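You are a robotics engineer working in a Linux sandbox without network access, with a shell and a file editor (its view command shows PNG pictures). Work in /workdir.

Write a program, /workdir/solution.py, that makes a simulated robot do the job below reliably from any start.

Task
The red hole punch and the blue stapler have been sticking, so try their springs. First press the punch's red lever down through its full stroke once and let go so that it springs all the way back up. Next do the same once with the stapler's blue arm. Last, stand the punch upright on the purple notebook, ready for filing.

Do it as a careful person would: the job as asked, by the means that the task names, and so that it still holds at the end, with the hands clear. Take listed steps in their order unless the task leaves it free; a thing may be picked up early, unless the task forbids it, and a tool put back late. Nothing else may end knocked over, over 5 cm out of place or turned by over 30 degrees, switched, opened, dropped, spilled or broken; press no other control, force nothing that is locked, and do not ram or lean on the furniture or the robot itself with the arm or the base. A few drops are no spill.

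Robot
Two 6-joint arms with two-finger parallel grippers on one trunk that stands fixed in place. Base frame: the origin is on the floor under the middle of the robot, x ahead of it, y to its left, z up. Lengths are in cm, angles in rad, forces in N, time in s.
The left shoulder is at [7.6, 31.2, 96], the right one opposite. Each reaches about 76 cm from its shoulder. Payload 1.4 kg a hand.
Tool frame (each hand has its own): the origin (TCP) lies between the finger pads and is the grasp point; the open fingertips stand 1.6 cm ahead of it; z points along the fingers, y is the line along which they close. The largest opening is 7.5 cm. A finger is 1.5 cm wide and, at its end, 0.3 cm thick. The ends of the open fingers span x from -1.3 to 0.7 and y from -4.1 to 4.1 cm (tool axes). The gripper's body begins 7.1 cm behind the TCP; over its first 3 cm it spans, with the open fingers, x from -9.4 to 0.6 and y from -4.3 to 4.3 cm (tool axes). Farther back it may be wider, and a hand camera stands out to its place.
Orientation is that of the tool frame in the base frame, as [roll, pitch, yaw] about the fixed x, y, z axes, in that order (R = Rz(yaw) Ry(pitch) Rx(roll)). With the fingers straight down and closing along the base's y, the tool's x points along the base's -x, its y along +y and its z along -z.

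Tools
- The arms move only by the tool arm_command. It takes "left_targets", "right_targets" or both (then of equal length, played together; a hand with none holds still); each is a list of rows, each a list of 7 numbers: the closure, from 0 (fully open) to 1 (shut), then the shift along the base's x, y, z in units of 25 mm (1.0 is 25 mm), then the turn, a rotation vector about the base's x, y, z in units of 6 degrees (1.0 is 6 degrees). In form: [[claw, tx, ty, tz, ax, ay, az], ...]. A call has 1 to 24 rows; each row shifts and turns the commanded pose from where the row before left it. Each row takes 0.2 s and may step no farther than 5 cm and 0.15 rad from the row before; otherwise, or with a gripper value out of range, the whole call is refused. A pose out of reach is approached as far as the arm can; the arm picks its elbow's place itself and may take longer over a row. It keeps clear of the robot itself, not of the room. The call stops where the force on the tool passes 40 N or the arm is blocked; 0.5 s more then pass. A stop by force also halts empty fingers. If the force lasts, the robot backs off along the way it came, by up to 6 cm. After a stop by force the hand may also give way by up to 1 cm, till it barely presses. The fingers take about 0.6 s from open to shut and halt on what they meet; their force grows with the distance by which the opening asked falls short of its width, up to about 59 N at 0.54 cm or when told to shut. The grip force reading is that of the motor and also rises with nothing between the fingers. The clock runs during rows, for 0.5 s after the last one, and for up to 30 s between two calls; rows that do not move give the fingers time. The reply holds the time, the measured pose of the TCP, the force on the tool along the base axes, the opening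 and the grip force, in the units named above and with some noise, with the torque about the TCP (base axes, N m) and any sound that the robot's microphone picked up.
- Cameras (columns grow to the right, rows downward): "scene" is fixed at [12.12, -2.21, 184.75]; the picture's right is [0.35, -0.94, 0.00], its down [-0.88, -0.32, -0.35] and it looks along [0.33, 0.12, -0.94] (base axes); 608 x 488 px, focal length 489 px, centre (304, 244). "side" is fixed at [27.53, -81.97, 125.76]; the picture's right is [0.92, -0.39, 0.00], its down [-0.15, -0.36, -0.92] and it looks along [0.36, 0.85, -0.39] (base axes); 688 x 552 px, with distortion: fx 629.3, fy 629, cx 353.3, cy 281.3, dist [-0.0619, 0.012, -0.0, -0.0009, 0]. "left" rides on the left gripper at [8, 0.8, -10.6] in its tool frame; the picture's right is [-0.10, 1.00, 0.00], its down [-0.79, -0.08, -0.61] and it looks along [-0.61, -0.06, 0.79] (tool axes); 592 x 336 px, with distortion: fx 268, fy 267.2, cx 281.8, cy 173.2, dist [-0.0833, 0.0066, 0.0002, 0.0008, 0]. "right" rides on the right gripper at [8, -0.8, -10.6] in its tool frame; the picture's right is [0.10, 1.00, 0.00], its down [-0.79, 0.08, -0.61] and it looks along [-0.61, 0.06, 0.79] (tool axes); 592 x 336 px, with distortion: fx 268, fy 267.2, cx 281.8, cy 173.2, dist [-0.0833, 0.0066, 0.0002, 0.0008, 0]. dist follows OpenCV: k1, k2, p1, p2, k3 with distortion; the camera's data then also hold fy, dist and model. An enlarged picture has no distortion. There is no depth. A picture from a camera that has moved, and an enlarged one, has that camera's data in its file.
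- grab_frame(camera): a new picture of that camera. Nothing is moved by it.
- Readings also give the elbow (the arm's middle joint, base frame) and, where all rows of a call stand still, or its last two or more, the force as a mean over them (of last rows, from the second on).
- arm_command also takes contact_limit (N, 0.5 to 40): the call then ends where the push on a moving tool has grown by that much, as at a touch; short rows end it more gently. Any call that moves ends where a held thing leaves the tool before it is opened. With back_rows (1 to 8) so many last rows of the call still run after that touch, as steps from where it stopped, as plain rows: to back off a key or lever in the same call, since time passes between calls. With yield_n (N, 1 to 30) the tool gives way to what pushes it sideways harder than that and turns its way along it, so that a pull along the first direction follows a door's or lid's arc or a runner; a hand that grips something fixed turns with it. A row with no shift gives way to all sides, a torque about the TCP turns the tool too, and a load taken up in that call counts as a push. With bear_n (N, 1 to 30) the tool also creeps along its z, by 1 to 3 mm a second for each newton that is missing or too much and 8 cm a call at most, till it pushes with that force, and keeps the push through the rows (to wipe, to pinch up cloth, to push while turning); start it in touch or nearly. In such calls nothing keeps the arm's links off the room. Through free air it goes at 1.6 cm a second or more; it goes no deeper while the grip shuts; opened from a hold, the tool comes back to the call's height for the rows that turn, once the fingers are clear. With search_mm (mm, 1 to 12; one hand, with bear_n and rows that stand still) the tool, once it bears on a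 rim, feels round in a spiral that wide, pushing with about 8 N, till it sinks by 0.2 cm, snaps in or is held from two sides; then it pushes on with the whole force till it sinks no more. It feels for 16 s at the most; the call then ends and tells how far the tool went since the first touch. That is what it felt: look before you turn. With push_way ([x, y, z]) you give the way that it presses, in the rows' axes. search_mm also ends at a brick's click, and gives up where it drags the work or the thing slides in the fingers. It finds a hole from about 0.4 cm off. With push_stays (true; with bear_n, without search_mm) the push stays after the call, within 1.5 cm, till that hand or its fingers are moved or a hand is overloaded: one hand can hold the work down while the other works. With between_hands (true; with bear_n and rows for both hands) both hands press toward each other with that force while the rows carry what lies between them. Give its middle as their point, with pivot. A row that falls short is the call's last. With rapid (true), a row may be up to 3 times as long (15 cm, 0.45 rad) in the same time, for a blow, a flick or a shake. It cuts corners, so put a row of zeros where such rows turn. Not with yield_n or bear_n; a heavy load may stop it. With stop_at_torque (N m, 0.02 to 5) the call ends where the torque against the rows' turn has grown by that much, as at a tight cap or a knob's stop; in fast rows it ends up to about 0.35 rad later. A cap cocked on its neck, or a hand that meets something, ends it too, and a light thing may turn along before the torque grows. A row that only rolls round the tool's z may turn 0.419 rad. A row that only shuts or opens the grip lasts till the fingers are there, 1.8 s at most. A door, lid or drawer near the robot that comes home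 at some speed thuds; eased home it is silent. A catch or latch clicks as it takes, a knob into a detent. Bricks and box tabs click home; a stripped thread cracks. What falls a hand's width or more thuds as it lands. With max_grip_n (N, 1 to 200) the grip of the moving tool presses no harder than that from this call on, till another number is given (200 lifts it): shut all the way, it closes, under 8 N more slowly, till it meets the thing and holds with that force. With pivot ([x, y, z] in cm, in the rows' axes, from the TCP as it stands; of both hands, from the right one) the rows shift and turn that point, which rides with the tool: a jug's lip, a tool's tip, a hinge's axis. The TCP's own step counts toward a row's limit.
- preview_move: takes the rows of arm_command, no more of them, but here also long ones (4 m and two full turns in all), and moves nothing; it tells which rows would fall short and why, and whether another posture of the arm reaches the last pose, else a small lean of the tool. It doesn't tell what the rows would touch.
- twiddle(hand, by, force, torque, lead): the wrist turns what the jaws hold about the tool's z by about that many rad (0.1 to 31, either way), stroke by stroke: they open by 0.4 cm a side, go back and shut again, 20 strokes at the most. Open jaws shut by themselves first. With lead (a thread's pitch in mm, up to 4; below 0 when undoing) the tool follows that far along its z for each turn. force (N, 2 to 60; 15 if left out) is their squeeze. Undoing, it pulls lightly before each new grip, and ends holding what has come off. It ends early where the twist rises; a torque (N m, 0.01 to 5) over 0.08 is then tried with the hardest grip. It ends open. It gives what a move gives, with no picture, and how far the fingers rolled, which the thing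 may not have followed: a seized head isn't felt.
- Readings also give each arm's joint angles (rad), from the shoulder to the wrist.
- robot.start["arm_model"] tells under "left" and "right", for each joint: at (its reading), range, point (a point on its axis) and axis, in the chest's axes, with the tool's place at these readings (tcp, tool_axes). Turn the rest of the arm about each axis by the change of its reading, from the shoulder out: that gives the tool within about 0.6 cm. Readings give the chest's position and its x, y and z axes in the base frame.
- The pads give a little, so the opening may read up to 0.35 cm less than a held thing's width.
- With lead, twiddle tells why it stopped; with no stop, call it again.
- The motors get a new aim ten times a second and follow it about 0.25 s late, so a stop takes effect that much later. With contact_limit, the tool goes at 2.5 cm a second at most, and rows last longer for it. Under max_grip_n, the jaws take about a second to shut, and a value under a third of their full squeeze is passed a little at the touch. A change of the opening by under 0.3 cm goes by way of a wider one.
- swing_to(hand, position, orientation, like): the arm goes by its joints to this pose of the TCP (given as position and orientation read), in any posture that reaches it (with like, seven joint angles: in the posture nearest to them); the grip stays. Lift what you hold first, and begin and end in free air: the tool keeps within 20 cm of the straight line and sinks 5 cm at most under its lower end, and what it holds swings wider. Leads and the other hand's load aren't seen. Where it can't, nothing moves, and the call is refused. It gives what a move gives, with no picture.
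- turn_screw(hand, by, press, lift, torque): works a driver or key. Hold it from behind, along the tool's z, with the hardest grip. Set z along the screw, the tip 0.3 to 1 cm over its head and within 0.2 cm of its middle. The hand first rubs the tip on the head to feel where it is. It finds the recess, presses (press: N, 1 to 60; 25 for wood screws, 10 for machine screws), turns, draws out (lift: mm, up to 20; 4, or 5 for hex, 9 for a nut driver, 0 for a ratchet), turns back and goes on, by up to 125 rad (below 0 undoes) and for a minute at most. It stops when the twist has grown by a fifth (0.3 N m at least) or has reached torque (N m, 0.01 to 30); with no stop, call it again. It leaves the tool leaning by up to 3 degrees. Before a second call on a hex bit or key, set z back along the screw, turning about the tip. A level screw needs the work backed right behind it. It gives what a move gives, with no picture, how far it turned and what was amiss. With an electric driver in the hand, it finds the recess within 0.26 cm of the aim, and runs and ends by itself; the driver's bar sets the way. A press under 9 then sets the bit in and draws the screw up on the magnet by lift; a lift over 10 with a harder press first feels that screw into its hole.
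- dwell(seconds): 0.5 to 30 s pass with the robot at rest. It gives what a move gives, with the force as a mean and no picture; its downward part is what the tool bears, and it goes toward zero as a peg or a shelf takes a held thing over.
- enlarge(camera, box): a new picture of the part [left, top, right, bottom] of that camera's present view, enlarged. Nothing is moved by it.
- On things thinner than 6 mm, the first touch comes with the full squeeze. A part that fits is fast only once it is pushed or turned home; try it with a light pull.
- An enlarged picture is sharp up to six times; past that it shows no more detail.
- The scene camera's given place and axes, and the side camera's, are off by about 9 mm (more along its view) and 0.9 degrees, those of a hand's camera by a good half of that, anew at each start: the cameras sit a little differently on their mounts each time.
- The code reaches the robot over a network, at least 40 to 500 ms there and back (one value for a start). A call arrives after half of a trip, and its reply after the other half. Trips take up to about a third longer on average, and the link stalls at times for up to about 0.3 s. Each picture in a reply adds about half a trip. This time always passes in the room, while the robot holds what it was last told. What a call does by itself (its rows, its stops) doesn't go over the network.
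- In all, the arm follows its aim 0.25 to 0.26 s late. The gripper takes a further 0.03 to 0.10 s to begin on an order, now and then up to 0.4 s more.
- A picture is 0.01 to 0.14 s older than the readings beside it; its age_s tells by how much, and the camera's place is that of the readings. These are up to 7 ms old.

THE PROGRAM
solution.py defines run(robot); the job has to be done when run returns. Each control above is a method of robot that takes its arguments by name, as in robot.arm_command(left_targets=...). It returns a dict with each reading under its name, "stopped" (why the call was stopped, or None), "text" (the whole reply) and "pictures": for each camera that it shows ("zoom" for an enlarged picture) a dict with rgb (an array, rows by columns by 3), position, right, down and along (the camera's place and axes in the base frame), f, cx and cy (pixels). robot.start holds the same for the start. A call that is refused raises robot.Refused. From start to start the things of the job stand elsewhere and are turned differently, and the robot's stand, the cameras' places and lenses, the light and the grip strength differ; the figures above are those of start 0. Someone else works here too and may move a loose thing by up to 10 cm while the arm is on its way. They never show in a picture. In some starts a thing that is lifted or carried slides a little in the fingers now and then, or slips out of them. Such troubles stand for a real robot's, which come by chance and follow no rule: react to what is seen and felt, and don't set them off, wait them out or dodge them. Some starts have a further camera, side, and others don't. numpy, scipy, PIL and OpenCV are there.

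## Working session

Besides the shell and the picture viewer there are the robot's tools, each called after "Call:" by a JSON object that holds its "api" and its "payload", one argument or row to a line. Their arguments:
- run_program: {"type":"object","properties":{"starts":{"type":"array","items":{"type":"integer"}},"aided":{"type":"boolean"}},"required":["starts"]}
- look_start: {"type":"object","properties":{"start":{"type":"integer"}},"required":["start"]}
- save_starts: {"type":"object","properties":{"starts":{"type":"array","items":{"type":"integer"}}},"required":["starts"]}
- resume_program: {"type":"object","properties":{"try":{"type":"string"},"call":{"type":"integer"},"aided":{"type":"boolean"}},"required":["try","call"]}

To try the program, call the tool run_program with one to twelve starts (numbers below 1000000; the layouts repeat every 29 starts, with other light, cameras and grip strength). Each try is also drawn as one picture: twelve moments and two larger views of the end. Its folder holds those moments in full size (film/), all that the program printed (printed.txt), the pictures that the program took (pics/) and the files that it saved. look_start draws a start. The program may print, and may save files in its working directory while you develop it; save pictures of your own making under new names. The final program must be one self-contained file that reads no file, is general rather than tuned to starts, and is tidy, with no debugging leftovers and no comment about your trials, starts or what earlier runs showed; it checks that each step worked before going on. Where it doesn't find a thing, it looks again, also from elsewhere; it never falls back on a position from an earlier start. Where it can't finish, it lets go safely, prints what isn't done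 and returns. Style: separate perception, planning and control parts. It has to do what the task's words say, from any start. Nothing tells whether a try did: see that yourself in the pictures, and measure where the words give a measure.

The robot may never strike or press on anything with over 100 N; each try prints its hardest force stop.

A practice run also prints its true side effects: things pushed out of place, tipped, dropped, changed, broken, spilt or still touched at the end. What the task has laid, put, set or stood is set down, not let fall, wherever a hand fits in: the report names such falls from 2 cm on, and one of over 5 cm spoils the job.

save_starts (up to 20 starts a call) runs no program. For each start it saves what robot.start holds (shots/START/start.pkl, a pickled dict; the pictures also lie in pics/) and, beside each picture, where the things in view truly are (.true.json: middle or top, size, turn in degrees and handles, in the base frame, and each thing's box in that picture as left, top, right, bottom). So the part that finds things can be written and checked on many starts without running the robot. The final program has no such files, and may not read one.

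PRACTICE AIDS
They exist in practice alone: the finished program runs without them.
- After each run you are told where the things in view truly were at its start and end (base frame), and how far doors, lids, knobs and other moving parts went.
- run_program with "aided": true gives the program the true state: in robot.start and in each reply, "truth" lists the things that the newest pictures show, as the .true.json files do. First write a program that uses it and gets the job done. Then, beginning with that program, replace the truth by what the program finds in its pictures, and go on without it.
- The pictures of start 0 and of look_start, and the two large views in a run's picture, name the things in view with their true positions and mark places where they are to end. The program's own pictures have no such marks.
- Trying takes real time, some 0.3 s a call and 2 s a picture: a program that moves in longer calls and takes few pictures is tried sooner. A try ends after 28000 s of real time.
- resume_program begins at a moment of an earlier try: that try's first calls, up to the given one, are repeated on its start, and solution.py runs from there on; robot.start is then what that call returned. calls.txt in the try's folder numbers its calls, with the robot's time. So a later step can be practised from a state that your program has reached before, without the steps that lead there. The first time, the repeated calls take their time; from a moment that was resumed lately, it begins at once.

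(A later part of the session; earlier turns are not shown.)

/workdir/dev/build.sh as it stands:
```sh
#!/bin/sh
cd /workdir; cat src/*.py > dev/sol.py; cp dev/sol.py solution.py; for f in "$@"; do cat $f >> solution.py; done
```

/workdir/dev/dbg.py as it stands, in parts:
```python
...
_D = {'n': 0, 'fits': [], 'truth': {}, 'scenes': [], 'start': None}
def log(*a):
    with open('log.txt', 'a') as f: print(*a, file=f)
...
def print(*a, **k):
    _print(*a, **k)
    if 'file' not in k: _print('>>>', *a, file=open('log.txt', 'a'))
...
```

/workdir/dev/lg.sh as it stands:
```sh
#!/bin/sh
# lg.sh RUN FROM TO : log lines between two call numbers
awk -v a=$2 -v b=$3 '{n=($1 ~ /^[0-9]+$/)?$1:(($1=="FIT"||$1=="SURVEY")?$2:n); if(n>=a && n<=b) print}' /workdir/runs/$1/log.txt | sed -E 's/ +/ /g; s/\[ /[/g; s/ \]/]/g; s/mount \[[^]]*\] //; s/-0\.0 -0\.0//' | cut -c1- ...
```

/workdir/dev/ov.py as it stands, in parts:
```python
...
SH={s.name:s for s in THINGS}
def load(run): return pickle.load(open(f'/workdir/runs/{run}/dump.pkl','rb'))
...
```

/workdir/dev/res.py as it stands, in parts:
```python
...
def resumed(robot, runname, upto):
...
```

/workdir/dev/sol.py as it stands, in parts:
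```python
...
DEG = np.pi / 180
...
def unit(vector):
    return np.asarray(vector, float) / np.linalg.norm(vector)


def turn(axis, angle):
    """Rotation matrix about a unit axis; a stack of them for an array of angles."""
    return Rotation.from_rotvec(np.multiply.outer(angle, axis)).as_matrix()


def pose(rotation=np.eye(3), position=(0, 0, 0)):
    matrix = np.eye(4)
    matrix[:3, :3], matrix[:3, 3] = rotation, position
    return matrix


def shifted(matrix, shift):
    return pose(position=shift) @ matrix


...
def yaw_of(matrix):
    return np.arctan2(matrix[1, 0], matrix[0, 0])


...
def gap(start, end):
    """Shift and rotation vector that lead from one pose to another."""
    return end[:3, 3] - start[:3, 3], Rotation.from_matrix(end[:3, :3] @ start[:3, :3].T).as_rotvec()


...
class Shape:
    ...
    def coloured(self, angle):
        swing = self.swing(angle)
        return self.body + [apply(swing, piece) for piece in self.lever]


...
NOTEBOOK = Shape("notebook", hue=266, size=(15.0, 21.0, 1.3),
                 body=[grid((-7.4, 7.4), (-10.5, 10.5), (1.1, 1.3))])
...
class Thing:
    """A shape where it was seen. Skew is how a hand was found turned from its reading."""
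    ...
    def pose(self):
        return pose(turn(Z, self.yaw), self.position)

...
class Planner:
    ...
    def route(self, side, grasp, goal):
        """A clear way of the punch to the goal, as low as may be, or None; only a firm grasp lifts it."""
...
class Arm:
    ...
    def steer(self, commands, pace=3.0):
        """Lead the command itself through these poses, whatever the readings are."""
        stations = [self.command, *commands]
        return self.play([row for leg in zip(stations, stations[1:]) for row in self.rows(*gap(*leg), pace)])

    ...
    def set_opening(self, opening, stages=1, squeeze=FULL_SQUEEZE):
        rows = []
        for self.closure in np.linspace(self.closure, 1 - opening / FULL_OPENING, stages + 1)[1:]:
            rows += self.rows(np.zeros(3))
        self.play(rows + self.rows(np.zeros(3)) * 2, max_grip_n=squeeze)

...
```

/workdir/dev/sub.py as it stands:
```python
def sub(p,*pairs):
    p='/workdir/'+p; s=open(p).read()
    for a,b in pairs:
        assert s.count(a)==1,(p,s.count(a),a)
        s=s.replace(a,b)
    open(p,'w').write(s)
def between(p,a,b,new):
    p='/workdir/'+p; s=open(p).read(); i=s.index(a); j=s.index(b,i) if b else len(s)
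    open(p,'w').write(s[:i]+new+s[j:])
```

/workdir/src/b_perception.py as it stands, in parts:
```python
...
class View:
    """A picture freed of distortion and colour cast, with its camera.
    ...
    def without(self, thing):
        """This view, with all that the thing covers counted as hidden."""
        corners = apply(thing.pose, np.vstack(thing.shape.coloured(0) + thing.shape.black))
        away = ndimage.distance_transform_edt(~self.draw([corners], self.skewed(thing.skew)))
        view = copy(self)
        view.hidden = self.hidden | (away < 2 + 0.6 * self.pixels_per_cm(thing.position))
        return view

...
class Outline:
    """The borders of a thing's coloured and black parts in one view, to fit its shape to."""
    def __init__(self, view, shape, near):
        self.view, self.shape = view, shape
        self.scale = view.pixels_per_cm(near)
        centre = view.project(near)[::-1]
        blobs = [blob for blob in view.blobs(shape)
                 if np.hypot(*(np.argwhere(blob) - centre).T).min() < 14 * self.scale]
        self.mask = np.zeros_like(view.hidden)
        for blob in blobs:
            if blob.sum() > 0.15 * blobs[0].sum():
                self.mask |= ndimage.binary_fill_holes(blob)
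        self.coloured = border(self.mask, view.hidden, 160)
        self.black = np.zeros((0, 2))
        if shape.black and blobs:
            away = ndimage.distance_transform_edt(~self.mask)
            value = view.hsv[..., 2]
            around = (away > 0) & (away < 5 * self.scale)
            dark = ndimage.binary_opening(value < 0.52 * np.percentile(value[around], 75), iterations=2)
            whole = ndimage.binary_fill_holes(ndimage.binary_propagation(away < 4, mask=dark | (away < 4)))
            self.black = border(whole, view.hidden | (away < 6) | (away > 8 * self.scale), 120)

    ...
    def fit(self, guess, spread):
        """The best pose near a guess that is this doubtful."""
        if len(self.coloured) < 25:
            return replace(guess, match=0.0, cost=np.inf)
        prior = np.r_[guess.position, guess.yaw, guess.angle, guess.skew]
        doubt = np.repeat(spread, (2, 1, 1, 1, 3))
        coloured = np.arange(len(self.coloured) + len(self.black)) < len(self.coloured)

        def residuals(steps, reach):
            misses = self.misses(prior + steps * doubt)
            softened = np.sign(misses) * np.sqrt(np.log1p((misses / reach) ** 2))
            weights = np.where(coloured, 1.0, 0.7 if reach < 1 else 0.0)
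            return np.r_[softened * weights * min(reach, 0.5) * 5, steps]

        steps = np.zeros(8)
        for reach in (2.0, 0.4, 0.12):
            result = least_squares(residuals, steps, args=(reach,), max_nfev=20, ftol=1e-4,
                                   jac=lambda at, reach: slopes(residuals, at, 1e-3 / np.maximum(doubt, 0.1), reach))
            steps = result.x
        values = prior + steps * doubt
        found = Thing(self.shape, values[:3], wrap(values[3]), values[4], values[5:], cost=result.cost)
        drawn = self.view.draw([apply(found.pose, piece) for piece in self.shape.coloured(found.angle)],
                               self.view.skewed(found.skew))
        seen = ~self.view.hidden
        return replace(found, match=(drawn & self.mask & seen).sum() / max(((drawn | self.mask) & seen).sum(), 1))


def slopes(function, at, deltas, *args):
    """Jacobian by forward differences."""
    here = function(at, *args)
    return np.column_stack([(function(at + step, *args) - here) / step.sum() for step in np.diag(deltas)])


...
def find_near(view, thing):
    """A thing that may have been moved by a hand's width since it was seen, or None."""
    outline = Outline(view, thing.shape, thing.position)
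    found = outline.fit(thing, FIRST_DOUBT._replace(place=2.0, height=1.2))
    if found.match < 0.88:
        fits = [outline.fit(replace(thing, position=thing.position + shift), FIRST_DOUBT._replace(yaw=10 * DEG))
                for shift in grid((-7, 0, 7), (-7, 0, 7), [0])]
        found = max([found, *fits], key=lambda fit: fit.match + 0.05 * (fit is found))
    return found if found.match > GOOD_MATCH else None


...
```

View /workdir/dev/m1.png

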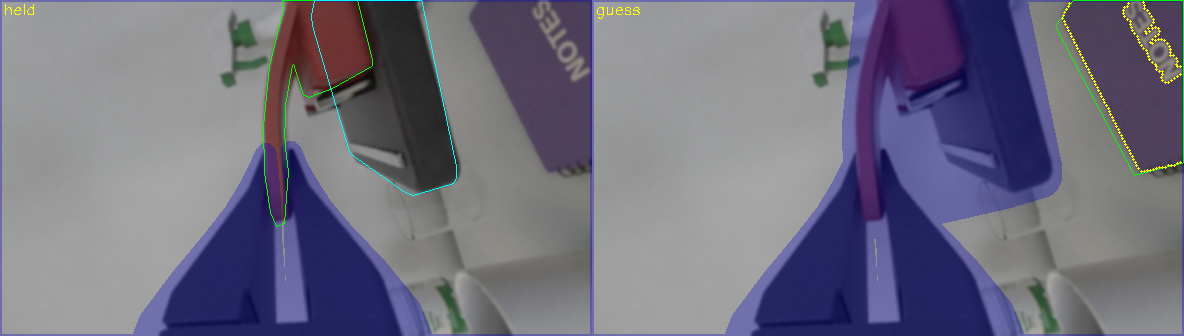

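```bash
cd /workdir && for r in 1 7; do sh dev/lg.sh 015_start$r 50 110 150 | grep -v "FIT\|SURVEY" | awk '/PLAN.*slide/{p=1; print} /PLAN.*final/{p=0} p&&/ w [0-3]\./{if(!h){print last}; h=3} {if(h&&p){print; h--} last=$0}' | cut -c1-150; done
```

```text
PLAN left d-105/m35/n slide [55.18 22.34 80.02] yaw -30 h 0.0
 67 l [3.06 -0.82 -2.09] -> [59.72 18.27 87.64] F [-5. 1.6 2.2] w 5.4 sl29 P[62.6, 21.5, 81.9] y10 t0  
 68 l [0. 0. 0.] -> [59.95 18.43 87.69] F [-2.7 0.8 1.1] w 2.4 sl29 P[63.4, 22.0, 82.3] y3 t3 (far_down -3 side -2) 1.5 -0.0 
 69 l [0. 0. 0.] -> [59.96 18.43 87.71] F [-2.4 1.2 1.] w 2.4 sl29 P[63.4, 22.0, 82.3] y3 t3 (far_down -3 side -2) 1.4 -0.0 
 70 l [-9.87 3.14 -0.03] -> [58.72 19.29 88.97] F [-5.9 1.2 2.4] w 2.34 sl29 P[62.0, 22.2, 82.7] y-6 t9 (far_down 0 side -9)  : the held thing left th
 71 l [0. 0. 0.] -> [58.46 19.17 88.3] F [-2. 0.5 0.3] w 5.37 sl31 P[61.7, 22.2, 81.9] y-6 t0  
 72 l [-5.64 1.37 3.16] -> [53.45 20.16 91.94] F [4.8 -1. -1.5] w 5.37 sl31 P[61.7, 22.2, 81.9] y-6 t0  
PLAN left d-90/m35/n slide [56.1 23.26 80.03] yaw -30 h 0.0
 86 l [3.05 -0.8 -1.78] -> [58.09 20.3 87.25] F [-6.1 0.7 2.8] w 5.37 sl33 P[61.7, 22.2, 81.9] y-6 t0  
 87 l [0. 0. 0.] -> [58.99 20.47 88.28] F [-3. 0.8 1.2] w 2.04 sl30 P[62.4, 22.5, 82.6] y-9 t7 (far_down -1 side -7) 0.3 -0.0 
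 88 l [0. 0. 0.] -> [58.99 20.47 88.29] F [-1.9 1. 0.5] w 2.04 sl30 P[62.4, 22.5, 82.6] y-9 t7 (far_down -0 side -7) 0.3 -0.0 
 89 l [-7.18 1.98 -0.55] -> [52.16 22.52 88.64] F [-3. 0.3 -0.7] w 1.74 sl31 P[55.7, 22.9, 82.9] y-36 t11 (far_down -1 side -11)  ): the held thing le
 90 l [0. 0. 0.] -> [51.81 22.58 88.11] F [0.8 0.6 -1.2] w 5.4 sl32 P[55.4, 22.9, 81.9] y-34 t0  
 91 l [-4.93 3.1 3.44] -> [47.44 25.65 91.87] F [4.8 0. -2.4] w 5.4 sl32 P[55.4, 23.0, 81.9] y-35 t0  
PLAN left d15/m35/u slide [60.26 17.03 80.02] yaw -90 h 0.0
 83 l [2.25 -0.54 -2.68] -> [62.6 17.57 87.39] F [-8.4 2.6 1.8] w 5.4 sl45 P[66.1, 16.8, 81.9] y-124 t0  
 84 l [0. 0. 0.] -> [63.78 16.84 88.74] F [-1.4 0.4 0.7] w 1.91 sl41 P[66.6, 16.1, 82.8] y-119 t8 (far_down 6 side 3)  
 85 l [0. 0. 0.] -> [63.78 16.88 88.7] F [2.1 -0.7 0.7] w 1.9 sl41 P[66.6, 16.1, 82.8] y-119 t8 (far_down 6 side 3)  
 86 l [-6. -2.2 -0.36] -> [57.97 14.91 89.49] F [-0.4 -0.4 5.3] w 1.73 sl42 P[60.7, 16.1, 83.1] y-84 t13 (far_down 12 side 2)  
 87 l [0. 0. 0.] -> [56.85 15.11 87.27] F [-2.8 1.4 1.3] w 5.41 sl45 P[60.4, 15.8, 81.9] y-83 t0  
 88 l [-4.33 -2.04 5.49] -> [52.86 13.33 91.95] F [6. -4. -0.4] w 5.41 sl46 P[60.4, 15.8, 81.9] y-83 t0  
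```

```bash
cd /workdir && cat > dev/x2.py <<'EOF'
CASE = dict(a=('014_start2', 69, (66.7, 22.7, 136), (56.7, 26.7, -165)), b=('015_start1', 67, (62.6, 21.5, 10), (55.2, 22.3, -30)))['a']
SQ = 6
def experiment(robot):
    job = resumed(robot, *CASE[:2]); a = job.arms['left']
    p0, p1 = (pose(turn(Z, c[2] * DEG), (c[0], c[1], 80)) for c in CASE[2:])
    s, r = gap(p0, p1); route = [pose(turn(Z, yaw_of(p0) + k * r[2]), p0[:3, 3] + k * s) for k in np.linspace(0, 1, 7)]
    hold = np.linalg.inv(route[0]) @ a.pose
    a.set_opening(0, squeeze=SQ)
    try:
        for k in range(0, 6, 2): a.steer([shifted(place @ hold, 0.5 * Z) for place in route[k + 1:k + 3]], 1.0)
    except Setback as e: log(e)
    a.set_opening(6.3, stages=5, squeeze=SQ)
EOF
sh dev/build.sh dev/dbg.py dev/res.py dev/x2.py
```

```text
(no output)
```

Call:
{"api": "resume_program", "payload": {
  "try": "014_start2",
  "call": 69,
  "aided": true
}}

```text
start 2: the program ran to its end; ended at 88 s after 3 calls; force stops 0; side effects: none; picture: runs/018_start2/film.png
truly, at the start (base frame, cm): hole punch lever middle [67.4, 23.5, 85.8], turned to -0.0 degrees (shut 0.0, open 16.0); stapler arm middle [64.1, 10.0, 84.1], turned to -0.0 degrees (shut 0.0, open 9.0); hole punch middle [66.7, 22.7, 81.9], turned 137.0 degrees; notebook middle [65.5, -23.1, 80.6], turned 89.0 degrees; sponge middle [63.7, -40.0, 81.6]; mug middle [65.7, -3.0, 84.7], turned 150.0 degrees; spray bottle middle [81.7, -38.0, 93.5], turned -90.0 degrees; spray bottle trigger middle [81.7, -34.3, 102.5], turned to -0.0 degrees (shut 0.0, open 20.0)
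truly, at the end (base frame, cm): hole punch lever middle [67.7, 23.3, 85.8], turned to -0.0 degrees (shut 0.0, open 16.0); stapler arm middle [64.1, 10.0, 84.1], turned to -0.0 degrees (shut 0.0, open 9.0); hole punch middle [67.0, 22.6, 81.9], turned 136.0 degrees; notebook middle [65.5, -23.1, 80.6], turned 89.0 degrees; stapler middle [64.0, 10.0, 81.6], turned 0.0 degrees; pencil pot middle [84.7, 27.0, 84.9], turned 0.0 degrees; top sideboard drawer middle [66.1, 20.0, 63.0], slid to 0.0 (shut 0.0, open 30.8); blank sheet of paper middle [71.7, 51.0, 80.4], its own corners [[56.9, 40.5, 80.4], [86.5, 40.5, 80.4], [86.5, 61.5, 80.4], [56.9, 61.5, 80.4]], 100% lying open; paper tray middle [71.7, 51.0, 83.2], turned -90.0 degrees; water bottle middle [83.7, 3.0, 90.6], turned -90.0 degrees; desk lamp plug middle [93.8, 36.0, 97.0], turned -90.0 degrees; mug middle [65.7, -3.0, 84.7], turned 150.0 degrees; lid middle [83.7, 3.0, 101.0], turned -90.0 degrees; desk lamp cord middle [91.2, 48.7, 82.4]; tumbler middle [83.7, -10.0, 84.6], turned 0.0 degrees
truly, parts that move: hole punch lever turns from 0 (shut) to 16 (open) degrees: -0 at the start, -0 to 16 on the way, -0 at the end; stapler arm turns from 0 (shut) to 9 (open) degrees: -0 at the start, -0 to 9 on the way, -0 at the end; spray bottle trigger turns from 0 (shut) to 20 (open) degrees: -0 at the start, -0 to -0 on the way, -0 at the end; top sideboard drawer slides from 0 (shut) to 308 (open) mm: 0 at the start, 0 to 0 on the way, 0 at the end
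```

```bash
cd /workdir && d=$(ls -d runs/* | tail -1); sed -E 's/ +/ /g' $d/log.txt | cut -c1-180; tail -6 $d/calls.txt | tr '\n' ' '; sed -i "s/\['a'\]/['b']/" dev/x2.py; sh dev/build.sh dev/dbg.py dev/res.py dev/x2.py
```

```text
 70 l [0. 0. 0.] -> [67.23 26.03 86.08] F [-2.5 -0. 0.4] w 4.02 sl43 P[66.8, 22.6, 82.0] y137 t1 (far_down -1 side 1) 0.3 -0.0 
 71 l [-4.45 1.36 0.89] -> [66.13 26.56 86.26] F [-4.5 0. 1.7] w 3.04 sl43 P[67.0, 22.5, 82.0] y136 t1 (far_down -2 side 1) 1.2 -0.0 : the held thing left the tool; the commanded p
the left arm stopped: stopped in row 4 (left hand): the held thing left the tool; the commanded pose is now the measured one
 72 l [0. 0. 0.] -> [66.12 26.55 86.42] F [0.5 0. 0.6] w 6.32 sl42 P[67.0, 22.6, 81.9] y136 t0 -0.0 -0.0 
67 78.7 s grab_frame 68 80.3 s arm_command 69 81.2 s arm_command 70 84.4 s arm_command 71 85.6 s arm_command 72 88.3 s arm_command 
```

Call:
{"api": "resume_program", "payload": {
  "try": "015_start1",
  "call": 67,
  "aided": true
}}

```text
start 1: the program ran to its end; ended at 82 s after 3 calls; force stops 0; side effects: none; picture: runs/019_start1/film.png
truly, at the start (base frame, cm): hole punch lever middle [62.8, 20.5, 85.8], turned to -0.0 degrees (shut 0.0, open 16.0); stapler arm middle [59.1, 10.0, 84.1], turned to -0.0 degrees (shut 0.0, open 9.0); hole punch middle [62.6, 21.5, 81.9], turned 10.0 degrees; notebook middle [60.7, -21.8, 80.6], turned 174.0 degrees; sponge middle [58.7, -40.0, 81.6]; mug middle [60.7, -3.0, 84.7], turned 150.0 degrees; spray bottle middle [76.7, -38.0, 93.5], turned -90.0 degrees; stapler middle [59.0, 10.0, 81.6], turned 0.0 degrees; spray bottle trigger middle [76.7, -34.3, 102.5], turned to -0.0 degrees (shut 0.0, open 20.0); tumbler middle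 [78.7, -10.0, 84.6], turned 0.0 degrees
truly, at the end (base frame, cm): hole punch lever middle [63.1, 20.8, 85.8], turned to -0.0 degrees (shut 0.0, open 16.0); stapler arm middle [59.1, 10.0, 84.1], turned to -0.0 degrees (shut 0.0, open 9.0); hole punch middle [62.9, 21.8, 81.9], turned 6.0 degrees; notebook middle [60.7, -21.8, 80.6], turned 174.0 degrees; stapler middle [59.0, 10.0, 81.6], turned 0.0 degrees; mug middle [60.7, -3.0, 84.7], turned 150.0 degrees; pencil pot middle [79.7, 27.0, 84.9], turned 0.0 degrees; top sideboard drawer middle [61.1, 20.0, 63.0], slid to 0.0 (shut 0.0, open 30.8); water bottle middle [78.7, 3.0, 90.6], turned -90.0 degrees; lid middle [78.7, 3.0, 101.0], turned -90.0 degrees; blank sheet of paper middle [66.7, 51.0, 80.4], its own corners [[51.9, 40.5, 80.4], [81.5, 40.5, 80.4], [81.5, 61.5, 80.4], [51.9, 61.5, 80.4]], 100% lying open; paper tray middle [66.7, 51.0, 83.2], turned -90.0 degrees; tumbler middle [78.7, -10.0, 84.6], turned 0.0 degrees; desk lamp plug middle [88.8, 36.0, 97.0], turned -90.0 degrees; desk lamp cord middle [86.2, 48.7, 82.4]; sponge middle [58.7, -40.0, 81.6]
truly, parts that move: hole punch lever turns from 0 (shut) to 16 (open) degrees: -0 at the start, -0 to 16 on the way, -0 at the end; stapler arm turns from 0 (shut) to 9 (open) degrees: -0 at the start, -0 to 9 on the way, -0 at the end; spray bottle trigger turns from 0 (shut) to 20 (open) degrees: -0 at the start, -0 to -0 on the way, -0 at the end; top sideboard drawer slides from 0 (shut) to 308 (open) mm: 0 at the start, 0 to 0 on the way, 0 at the end
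```

```bash
cd /workdir && d=$(ls -d runs/* | tail -1); sed -E 's/ +/ /g' $d/log.txt | cut -c1-180
```

```text
 68 l [0. 0. 0.] -> [59.65 18.3 87.23] F [-3.5 0.8 1.4] w 3.06 sl30 P[62.9, 21.7, 81.9] y7 t0 1.3 -0.0 
 69 l [-3.22 1.09 0.97] -> [58. 18.67 87.71] F [-7.6 2. 2.3] w 1.83 sl30 P[62.9, 21.8, 81.9] y6 t0 0.0 -0.0 : the held thing left the tool; the commanded pose is now the 
the left arm stopped: stopped in row 5 (left hand): the held thing left the tool; the commanded pose is now the measured one
 70 l [0. 0. 0.] -> [58.14 18.7 87.81] F [-2.6 0.4 0.9] w 6.33 sl30 P[62.9, 21.8, 81.9] y6 t0 -0.0 -0.0 
```

```bash
cd /workdir && cat > dev/x2.py <<'EOF'
CASE = dict(a=('014_start2', 69), b=('015_start1', 67))['a']
SQ = 15
def rel(a):
    T = _D['truth']; t = T['hole punch']; l = T['hole punch lever']; c = np.array(t['centre']); ax = np.array(l['axis']); v = np.array(l['centre']) - c
    v -= ax * (v @ ax); w = np.cross(ax, v); z = unit(3.9 * v - 1.03 * w * 1); z = unit(3.9 * v + 1.03 * (-w)); y = np.cross(z, ax)
    R = np.column_stack([ax, y, z]); P = pose(R, c - 1.9 * z); H = np.linalg.inv(P) @ a.pose
    log('   REL tcp', H[:3, 3], 'fingers', H[:3, 2], 'normal', H[:3, 1])
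def experiment(robot):
    job = resumed(robot, *CASE[:2]); a = job.arms['left']; rel(a)
    try:
        a.set_opening(0, squeeze=SQ); rel(a)
        for k in range(3): a.steer([shifted(a.command, 3 * Z)], 1.0); rel(a)
        a.set_opening(0); rel(a)
        for k in range(2): a.steer([shifted(a.command, 4 * Z)], 2.0); rel(a)
    except Setback as e: log(e)
EOF
sh dev/build.sh dev/dbg.py dev/res.py dev/x2.py
```

```text
(no output)
```

Call:
{"api": "resume_program", "payload": {
  "try": "014_start2",
  "call": 69,
  "aided": true
}}

```text
start 2: the program ran to its end; ended at 93 s after 7 calls; force stops 0; side effects: hole punch tipped; hole punch lever is still touched; picture: runs/020_start2/film.png
truly, at the start (base frame, cm): hole punch lever middle [67.4, 23.5, 85.8], turned to -0.0 degrees (shut 0.0, open 16.0); stapler arm middle [64.1, 10.0, 84.1], turned to -0.0 degrees (shut 0.0, open 9.0); hole punch middle [66.7, 22.7, 81.9], turned 137.0 degrees; notebook middle [65.5, -23.1, 80.6], turned 89.0 degrees; sponge middle [63.7, -40.0, 81.6]; mug middle [65.7, -3.0, 84.7], turned 150.0 degrees; spray bottle middle [81.7, -38.0, 93.5], turned -90.0 degrees; spray bottle trigger middle [81.7, -34.3, 102.5], turned to -0.0 degrees (shut 0.0, open 20.0)
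truly, at the end (base frame, cm): hole punch lever middle [67.7, 24.7, 93.4], turned to -0.0 degrees (shut 0.0, open 16.0); stapler arm middle [64.1, 10.0, 84.1], turned to -0.0 degrees (shut 0.0, open 9.0); hole punch middle [65.1, 25.3, 90.3], turned 167.0 degrees; notebook middle [65.5, -23.1, 80.6], turned 89.0 degrees; pencil pot middle [84.7, 27.0, 84.9], turned 0.0 degrees; stapler middle [64.0, 10.0, 81.6], turned 0.0 degrees; desk lamp plug middle [93.8, 36.0, 97.0], turned -90.0 degrees; paper tray middle [71.7, 51.0, 83.2], turned -90.0 degrees; blank sheet of paper middle [71.7, 51.0, 80.4], its own corners [[56.9, 40.5, 80.4], [86.5, 40.5, 80.4], [86.5, 61.5, 80.4], [56.9, 61.5, 80.4]], 100% lying open; lid middle [83.7, 3.0, 101.0], turned -90.0 degrees; water bottle middle [83.7, 3.0, 90.6], turned -90.0 degrees; mug middle [65.7, -3.0, 84.7], turned 150.0 degrees; top sideboard drawer middle [66.1, 20.0, 63.0], slid to 0.0 (shut 0.0, open 30.8); desk lamp cord middle [91.2, 48.7, 82.4]; tumbler middle [83.7, -10.0, 84.6], turned 0.0 degrees
truly, parts that move: hole punch lever turns from 0 (shut) to 16 (open) degrees: -0 at the start, -0 to 1.1 on the way, -0 at the end; stapler arm turns from 0 (shut) to 9 (open) degrees: -0 at the start, -0 to -0 on the way, -0 at the end; spray bottle trigger turns from 0 (shut) to 20 (open) degrees: -0 at the start, -0 to -0 on the way, -0 at the end; top sideboard drawer slides from 0 (shut) to 308 (open) mm: 0 at the start, 0 to 0 on the way, 0 at the end
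```

```bash
cd /workdir && d=$(ls -d runs/* | tail -1); sed -E 's/ +/ /g' $d/log.txt | cut -c1-160
```

```text
 REL tcp [ 2.31 -2.88 5.7 ] fingers [-0.71 -0.14 -0.69] normal [ 0.71 -0.18 -0.68]
 70 l [0. 0. 0.] -> [67.53 25.59 86.94] F [0.3 0.4 0.8] w 2.89 sl41 P[66.9, 22.4, 82.7] y137 t9 (far_down -1 side 9) 1.1 -0.0 
 REL tcp [ 2.34 -2.68 5.9 ] fingers [-0.84 -0.12 -0.53] normal [ 0.54 -0.23 -0.81]
 71 l [0. 0. 3.] -> [67.17 25.17 88.47] F [ 0. -2.2 -1.4] w 2.07 sl42 P[66.6, 22.1, 83.6] y144 t19 (far_down 1 side 19) -0.0 -0.0 
 REL tcp [ 2.86 -2.9 6.02] fingers [-0.92 -0.01 -0.39] normal [ 0.38 -0.25 -0.89]
 72 l [0. 0. 3.] -> [66.61 25.44 90.33] F [12.8 -0.4 -2.1] w 1.25 sl44 P[65.5, 23.1, 84.8] y151 t33 (far_down 2 side 33) -0.0 -0.0 
 REL tcp [ 3.18 -2.73 6.34] fingers [-0.98 0.07 -0.19] normal [ 0.16 -0.3 -0.94]
 73 l [0. 0. 3.] -> [66. 26.5 92.05] F [ 3.8 0.9 -1.7] w 0.94 sl48 P[64.8, 25.2, 86.0] y165 t43 (far_down 13 side 41) -0.0 -0.0 
 REL tcp [ 3.41 -2.69 6.48] fingers [-0.97 0.23 -0.09] normal [ 0.02 -0.27 -0.96]
 74 l [0. 0. 0.] -> [65.97 26.52 91.9 ] F [ 4.6 0.6 -2. ] w 0.9 sl48 P[64.7, 25.2, 85.9] y165 t43 (far_down 13 side 41) -0.0 -0.0 
 REL tcp [ 3.33 -2.73 6.48] fingers [-0.97 0.23 -0.09] normal [ 0.02 -0.27 -0.96]
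 75 l [0. 0. 4.] -> [65.92 26.5 96.27] F [-4. 0.3 -3. ] w 0.9 sl48 P[65.7, 25.3, 91.3] y168 t41 (far_down 16 side 38) -0.0 -0.0 
 REL tcp [ 3.09 -2.25 5.29] fingers [-0.95 0.29 -0.12] normal [ 0.04 -0.26 -0.96]
 76 l [0. 0. 4.] -> [65.97 26.51 96.52] F [ 2.7 0.2 -1.6] w 0.9 sl48 P[65.1, 25.3, 90.3] y167 t42 (far_down 15 side 40) -0.0 -0.0 
 REL tcp [ 3.53 -2.65 6.52] fingers [-0.96 0.26 -0.1 ] normal [ 0.02 -0.28 -0.96]
```

```bash
cd /workdir && cp -r src dev/src_v2 && python3 - <<'EOF'
import sys; sys.path.insert(0,'dev')
from sub import *
sub('src/b_perception.py',
('''                self.mask |= ndimage.binary_fill_holes(blob)
''','''                self.mask |= ndimage.binary_fill_holes(blob)
        if blobs and len(shape.coloured(0)) == 1:
            hull = cv2.convexHull(cv2.findNonZero(np.uint8(self.mask)))
            self.mask = cv2.fillConvexPoly(np.uint8(self.mask), hull, 1) > 0
'''),
('''            whole = ndimage.binary_fill_holes(ndimage.binary_propagation(away < 4, mask=dark | (away < 4)))
''','''            whole = ndimage.binary_propagation(away < 4, mask=dark | (away < 4))
            disc = cv2.getStructuringElement(cv2.MORPH_ELLIPSE, (2 * int(0.5 * self.scale) + 1,) * 2)
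            whole = ndimage.binary_fill_holes(cv2.morphologyEx(np.uint8(whole), cv2.MORPH_CLOSE, disc))
'''),
('''        steps = np.zeros(8)
        for reach in (2.0, 0.4, 0.12):
            result = least_squares(residuals, steps, args=(reach,), max_nfev=20, ftol=1e-4,
                                   jac=lambda at, reach: slopes(residuals, at, 1e-3 / np.maximum(doubt, 0.1), reach))
            steps = result.x
        values = prior + steps * doubt
''','''        def settle(reaches, steps=np.zeros(8)):
            for reach in reaches:
                result = least_squares(residuals, steps, args=(reach,), max_nfev=20, ftol=1e-4,
                                       jac=lambda at, r: slopes(residuals, at, 1e-3 / np.maximum(doubt, 0.1), r))
                steps = result.x
            return result

        result = min(settle((2.0, 0.4, 0.12)), settle((0.4, 0.12)), key=lambda each: each.cost)
        values = prior + result.x * doubt
'''),
('''        seen = ~self.view.hidden
        return replace(found, match=(drawn & self.mask & seen).sum() / max(((drawn | self.mask) & seen).sum(), 1))
''','''        seen, drawn = self.mask & ~self.view.hidden, drawn & ~self.view.hidden
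        return replace(found, match=(drawn & seen).sum() / max(seen.sum() + 0.5 * (drawn & ~seen).sum(), 1))
'''),
('''        found = max([found, *fits], key=lambda fit: fit.match + 0.05 * (fit is found))
''','''        fits = [fit for fit in fits if fit.match > 0.88 and np.linalg.norm(fit.skew - thing.skew) < 6 * DEG
                and np.linalg.norm(fit.position - thing.position) < 13]
        found = max([found, *fits], key=lambda fit: fit.match)
'''))
EOF
sh dev/build.sh; cat > dev/t_refit.py <<'EOF'
"""refit all logged hand-camera fits with the current code; report the ones that changed or are poor"""
import sys,glob; sys.path.insert(0,'/workdir/dev')
from ov import *
from multiprocessing import Pool
def one(run):
    D=load(run); out=[]; seen=set(); load_=None
    for r in D['fits']:
        sh=SH[r['name']]; key=(r['n'],r['name'],round(r['guess'][2],2))
        if key in seen or r['true'] is None: continue
        seen.add(key); v=View(*D['views'][r['n']]); g=Thing(sh,*r['guess'])
        if sh is NOTEBOOK: v=v.without(load_)
        f=Outline(v,sh,g.position).fit(g,r['spread']); load_=f; old=Thing(sh,*r['found'])
        out.append((run,r['n'],sh.name,f.match,np.linalg.norm(f.position-old.position),f.position-r['true'][0],old.position-r['true'][0],f.angle/DEG,old.angle/DEG))
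    return out
if __name__=='__main__':
    runs=[d.split('/')[-1] for p in sys.argv[1:] for d in sorted(glob.glob(f'/workdir/runs/{p}*'))]
    R=sum(Pool(4).map(one,runs),[])
    for o in R:
        if o[3]<.85 or o[4]>.5 or abs(o[7]-o[8])>2: print(o[0],o[1],o[2],f'm{o[3]:.2f} new',o[5].round(1),'old',o[6].round(1),f'ang {o[7]:.1f}/{o[8]:.1f}')
    print(len(R),'median change',np.median([o[4] for o in R]))
EOF
nproc; time python3 dev/t_refit.py 014 015
```

```text
2
014_start2 104 hole punch m0.84 new [ 1.1 -0.5 -0.7] old [ 1.1 -0.5 -0.6] ang -0.0/-0.0
015_start0 22 hole punch m0.97 new [ 0.4  0.5 -0.9] old [ 6.8 -2.7 -0.5] ang 0.0/0.0
015_start0 27 hole punch m0.97 new [ 0.4  0.5 -0.9] old [ 6.8 -2.9 -0.6] ang 0.0/0.0
015_start0 32 hole punch m0.97 new [ 0.4  0.4 -0.9] old [ 6.8 -3.  -0.6] ang 0.0/0.0
015_start0 37 hole punch m0.97 new [ 0.4  0.6 -0.9] old [ 6.9 -2.5 -0.5] ang 0.0/0.0
015_start0 42 hole punch m0.97 new [ 0.4  0.5 -0.9] old [ 6.9 -2.7 -0.5] ang 0.0/0.0
015_start3 94 hole punch m0.65 new [-0.6  0.8  2.1] old [-0.6  0.8  2.1] ang -0.0/-0.0
015_start3 104 hole punch m0.82 new [-0.2  0.9  1.4] old [-0.2  0.9  1.4] ang 0.0/0.0
015_start3 106 hole punch m0.66 new [-0.5  0.7  2. ] old [-0.5  0.7  2. ] ang -0.0/-0.0
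015_start3 117 hole punch m0.84 new [-0.2  1.   1.4] old [-0.2  1.   1.4] ang 0.0/0.0
015_start3 119 hole punch m0.66 new [-0.4  1.   2. ] old [-0.4  1.   2. ] ang -0.0/-0.0
015_start3 130 hole punch m0.83 new [-0.3  0.9  1.4] old [-0.3  0.9  1.5] ang 0.0/0.0
015_start3 132 hole punch m0.65 new [-0.5  0.9  2.1] old [-0.5  0.9  2.1] ang -0.0/-0.0
015_start3 142 hole punch m0.75 new [-0.6  0.1  1.2] old [-0.6  0.1  1.2] ang 0.0/0.0
015_start5 78 notebook m1.00 new [-0.7  0.6  0.2] old [-1.   5.8 -1. ] ang 0.0/0.0
015_start7 16 hole punch m0.56 new [ 0.5  1.2 -0.1] old [ 0.5  1.2 -0.1] ang 0.0/0.0
154 median change 0.03609821232573829
real	0m36.105s
user	0m58.069s
sys	0m1.156s
```

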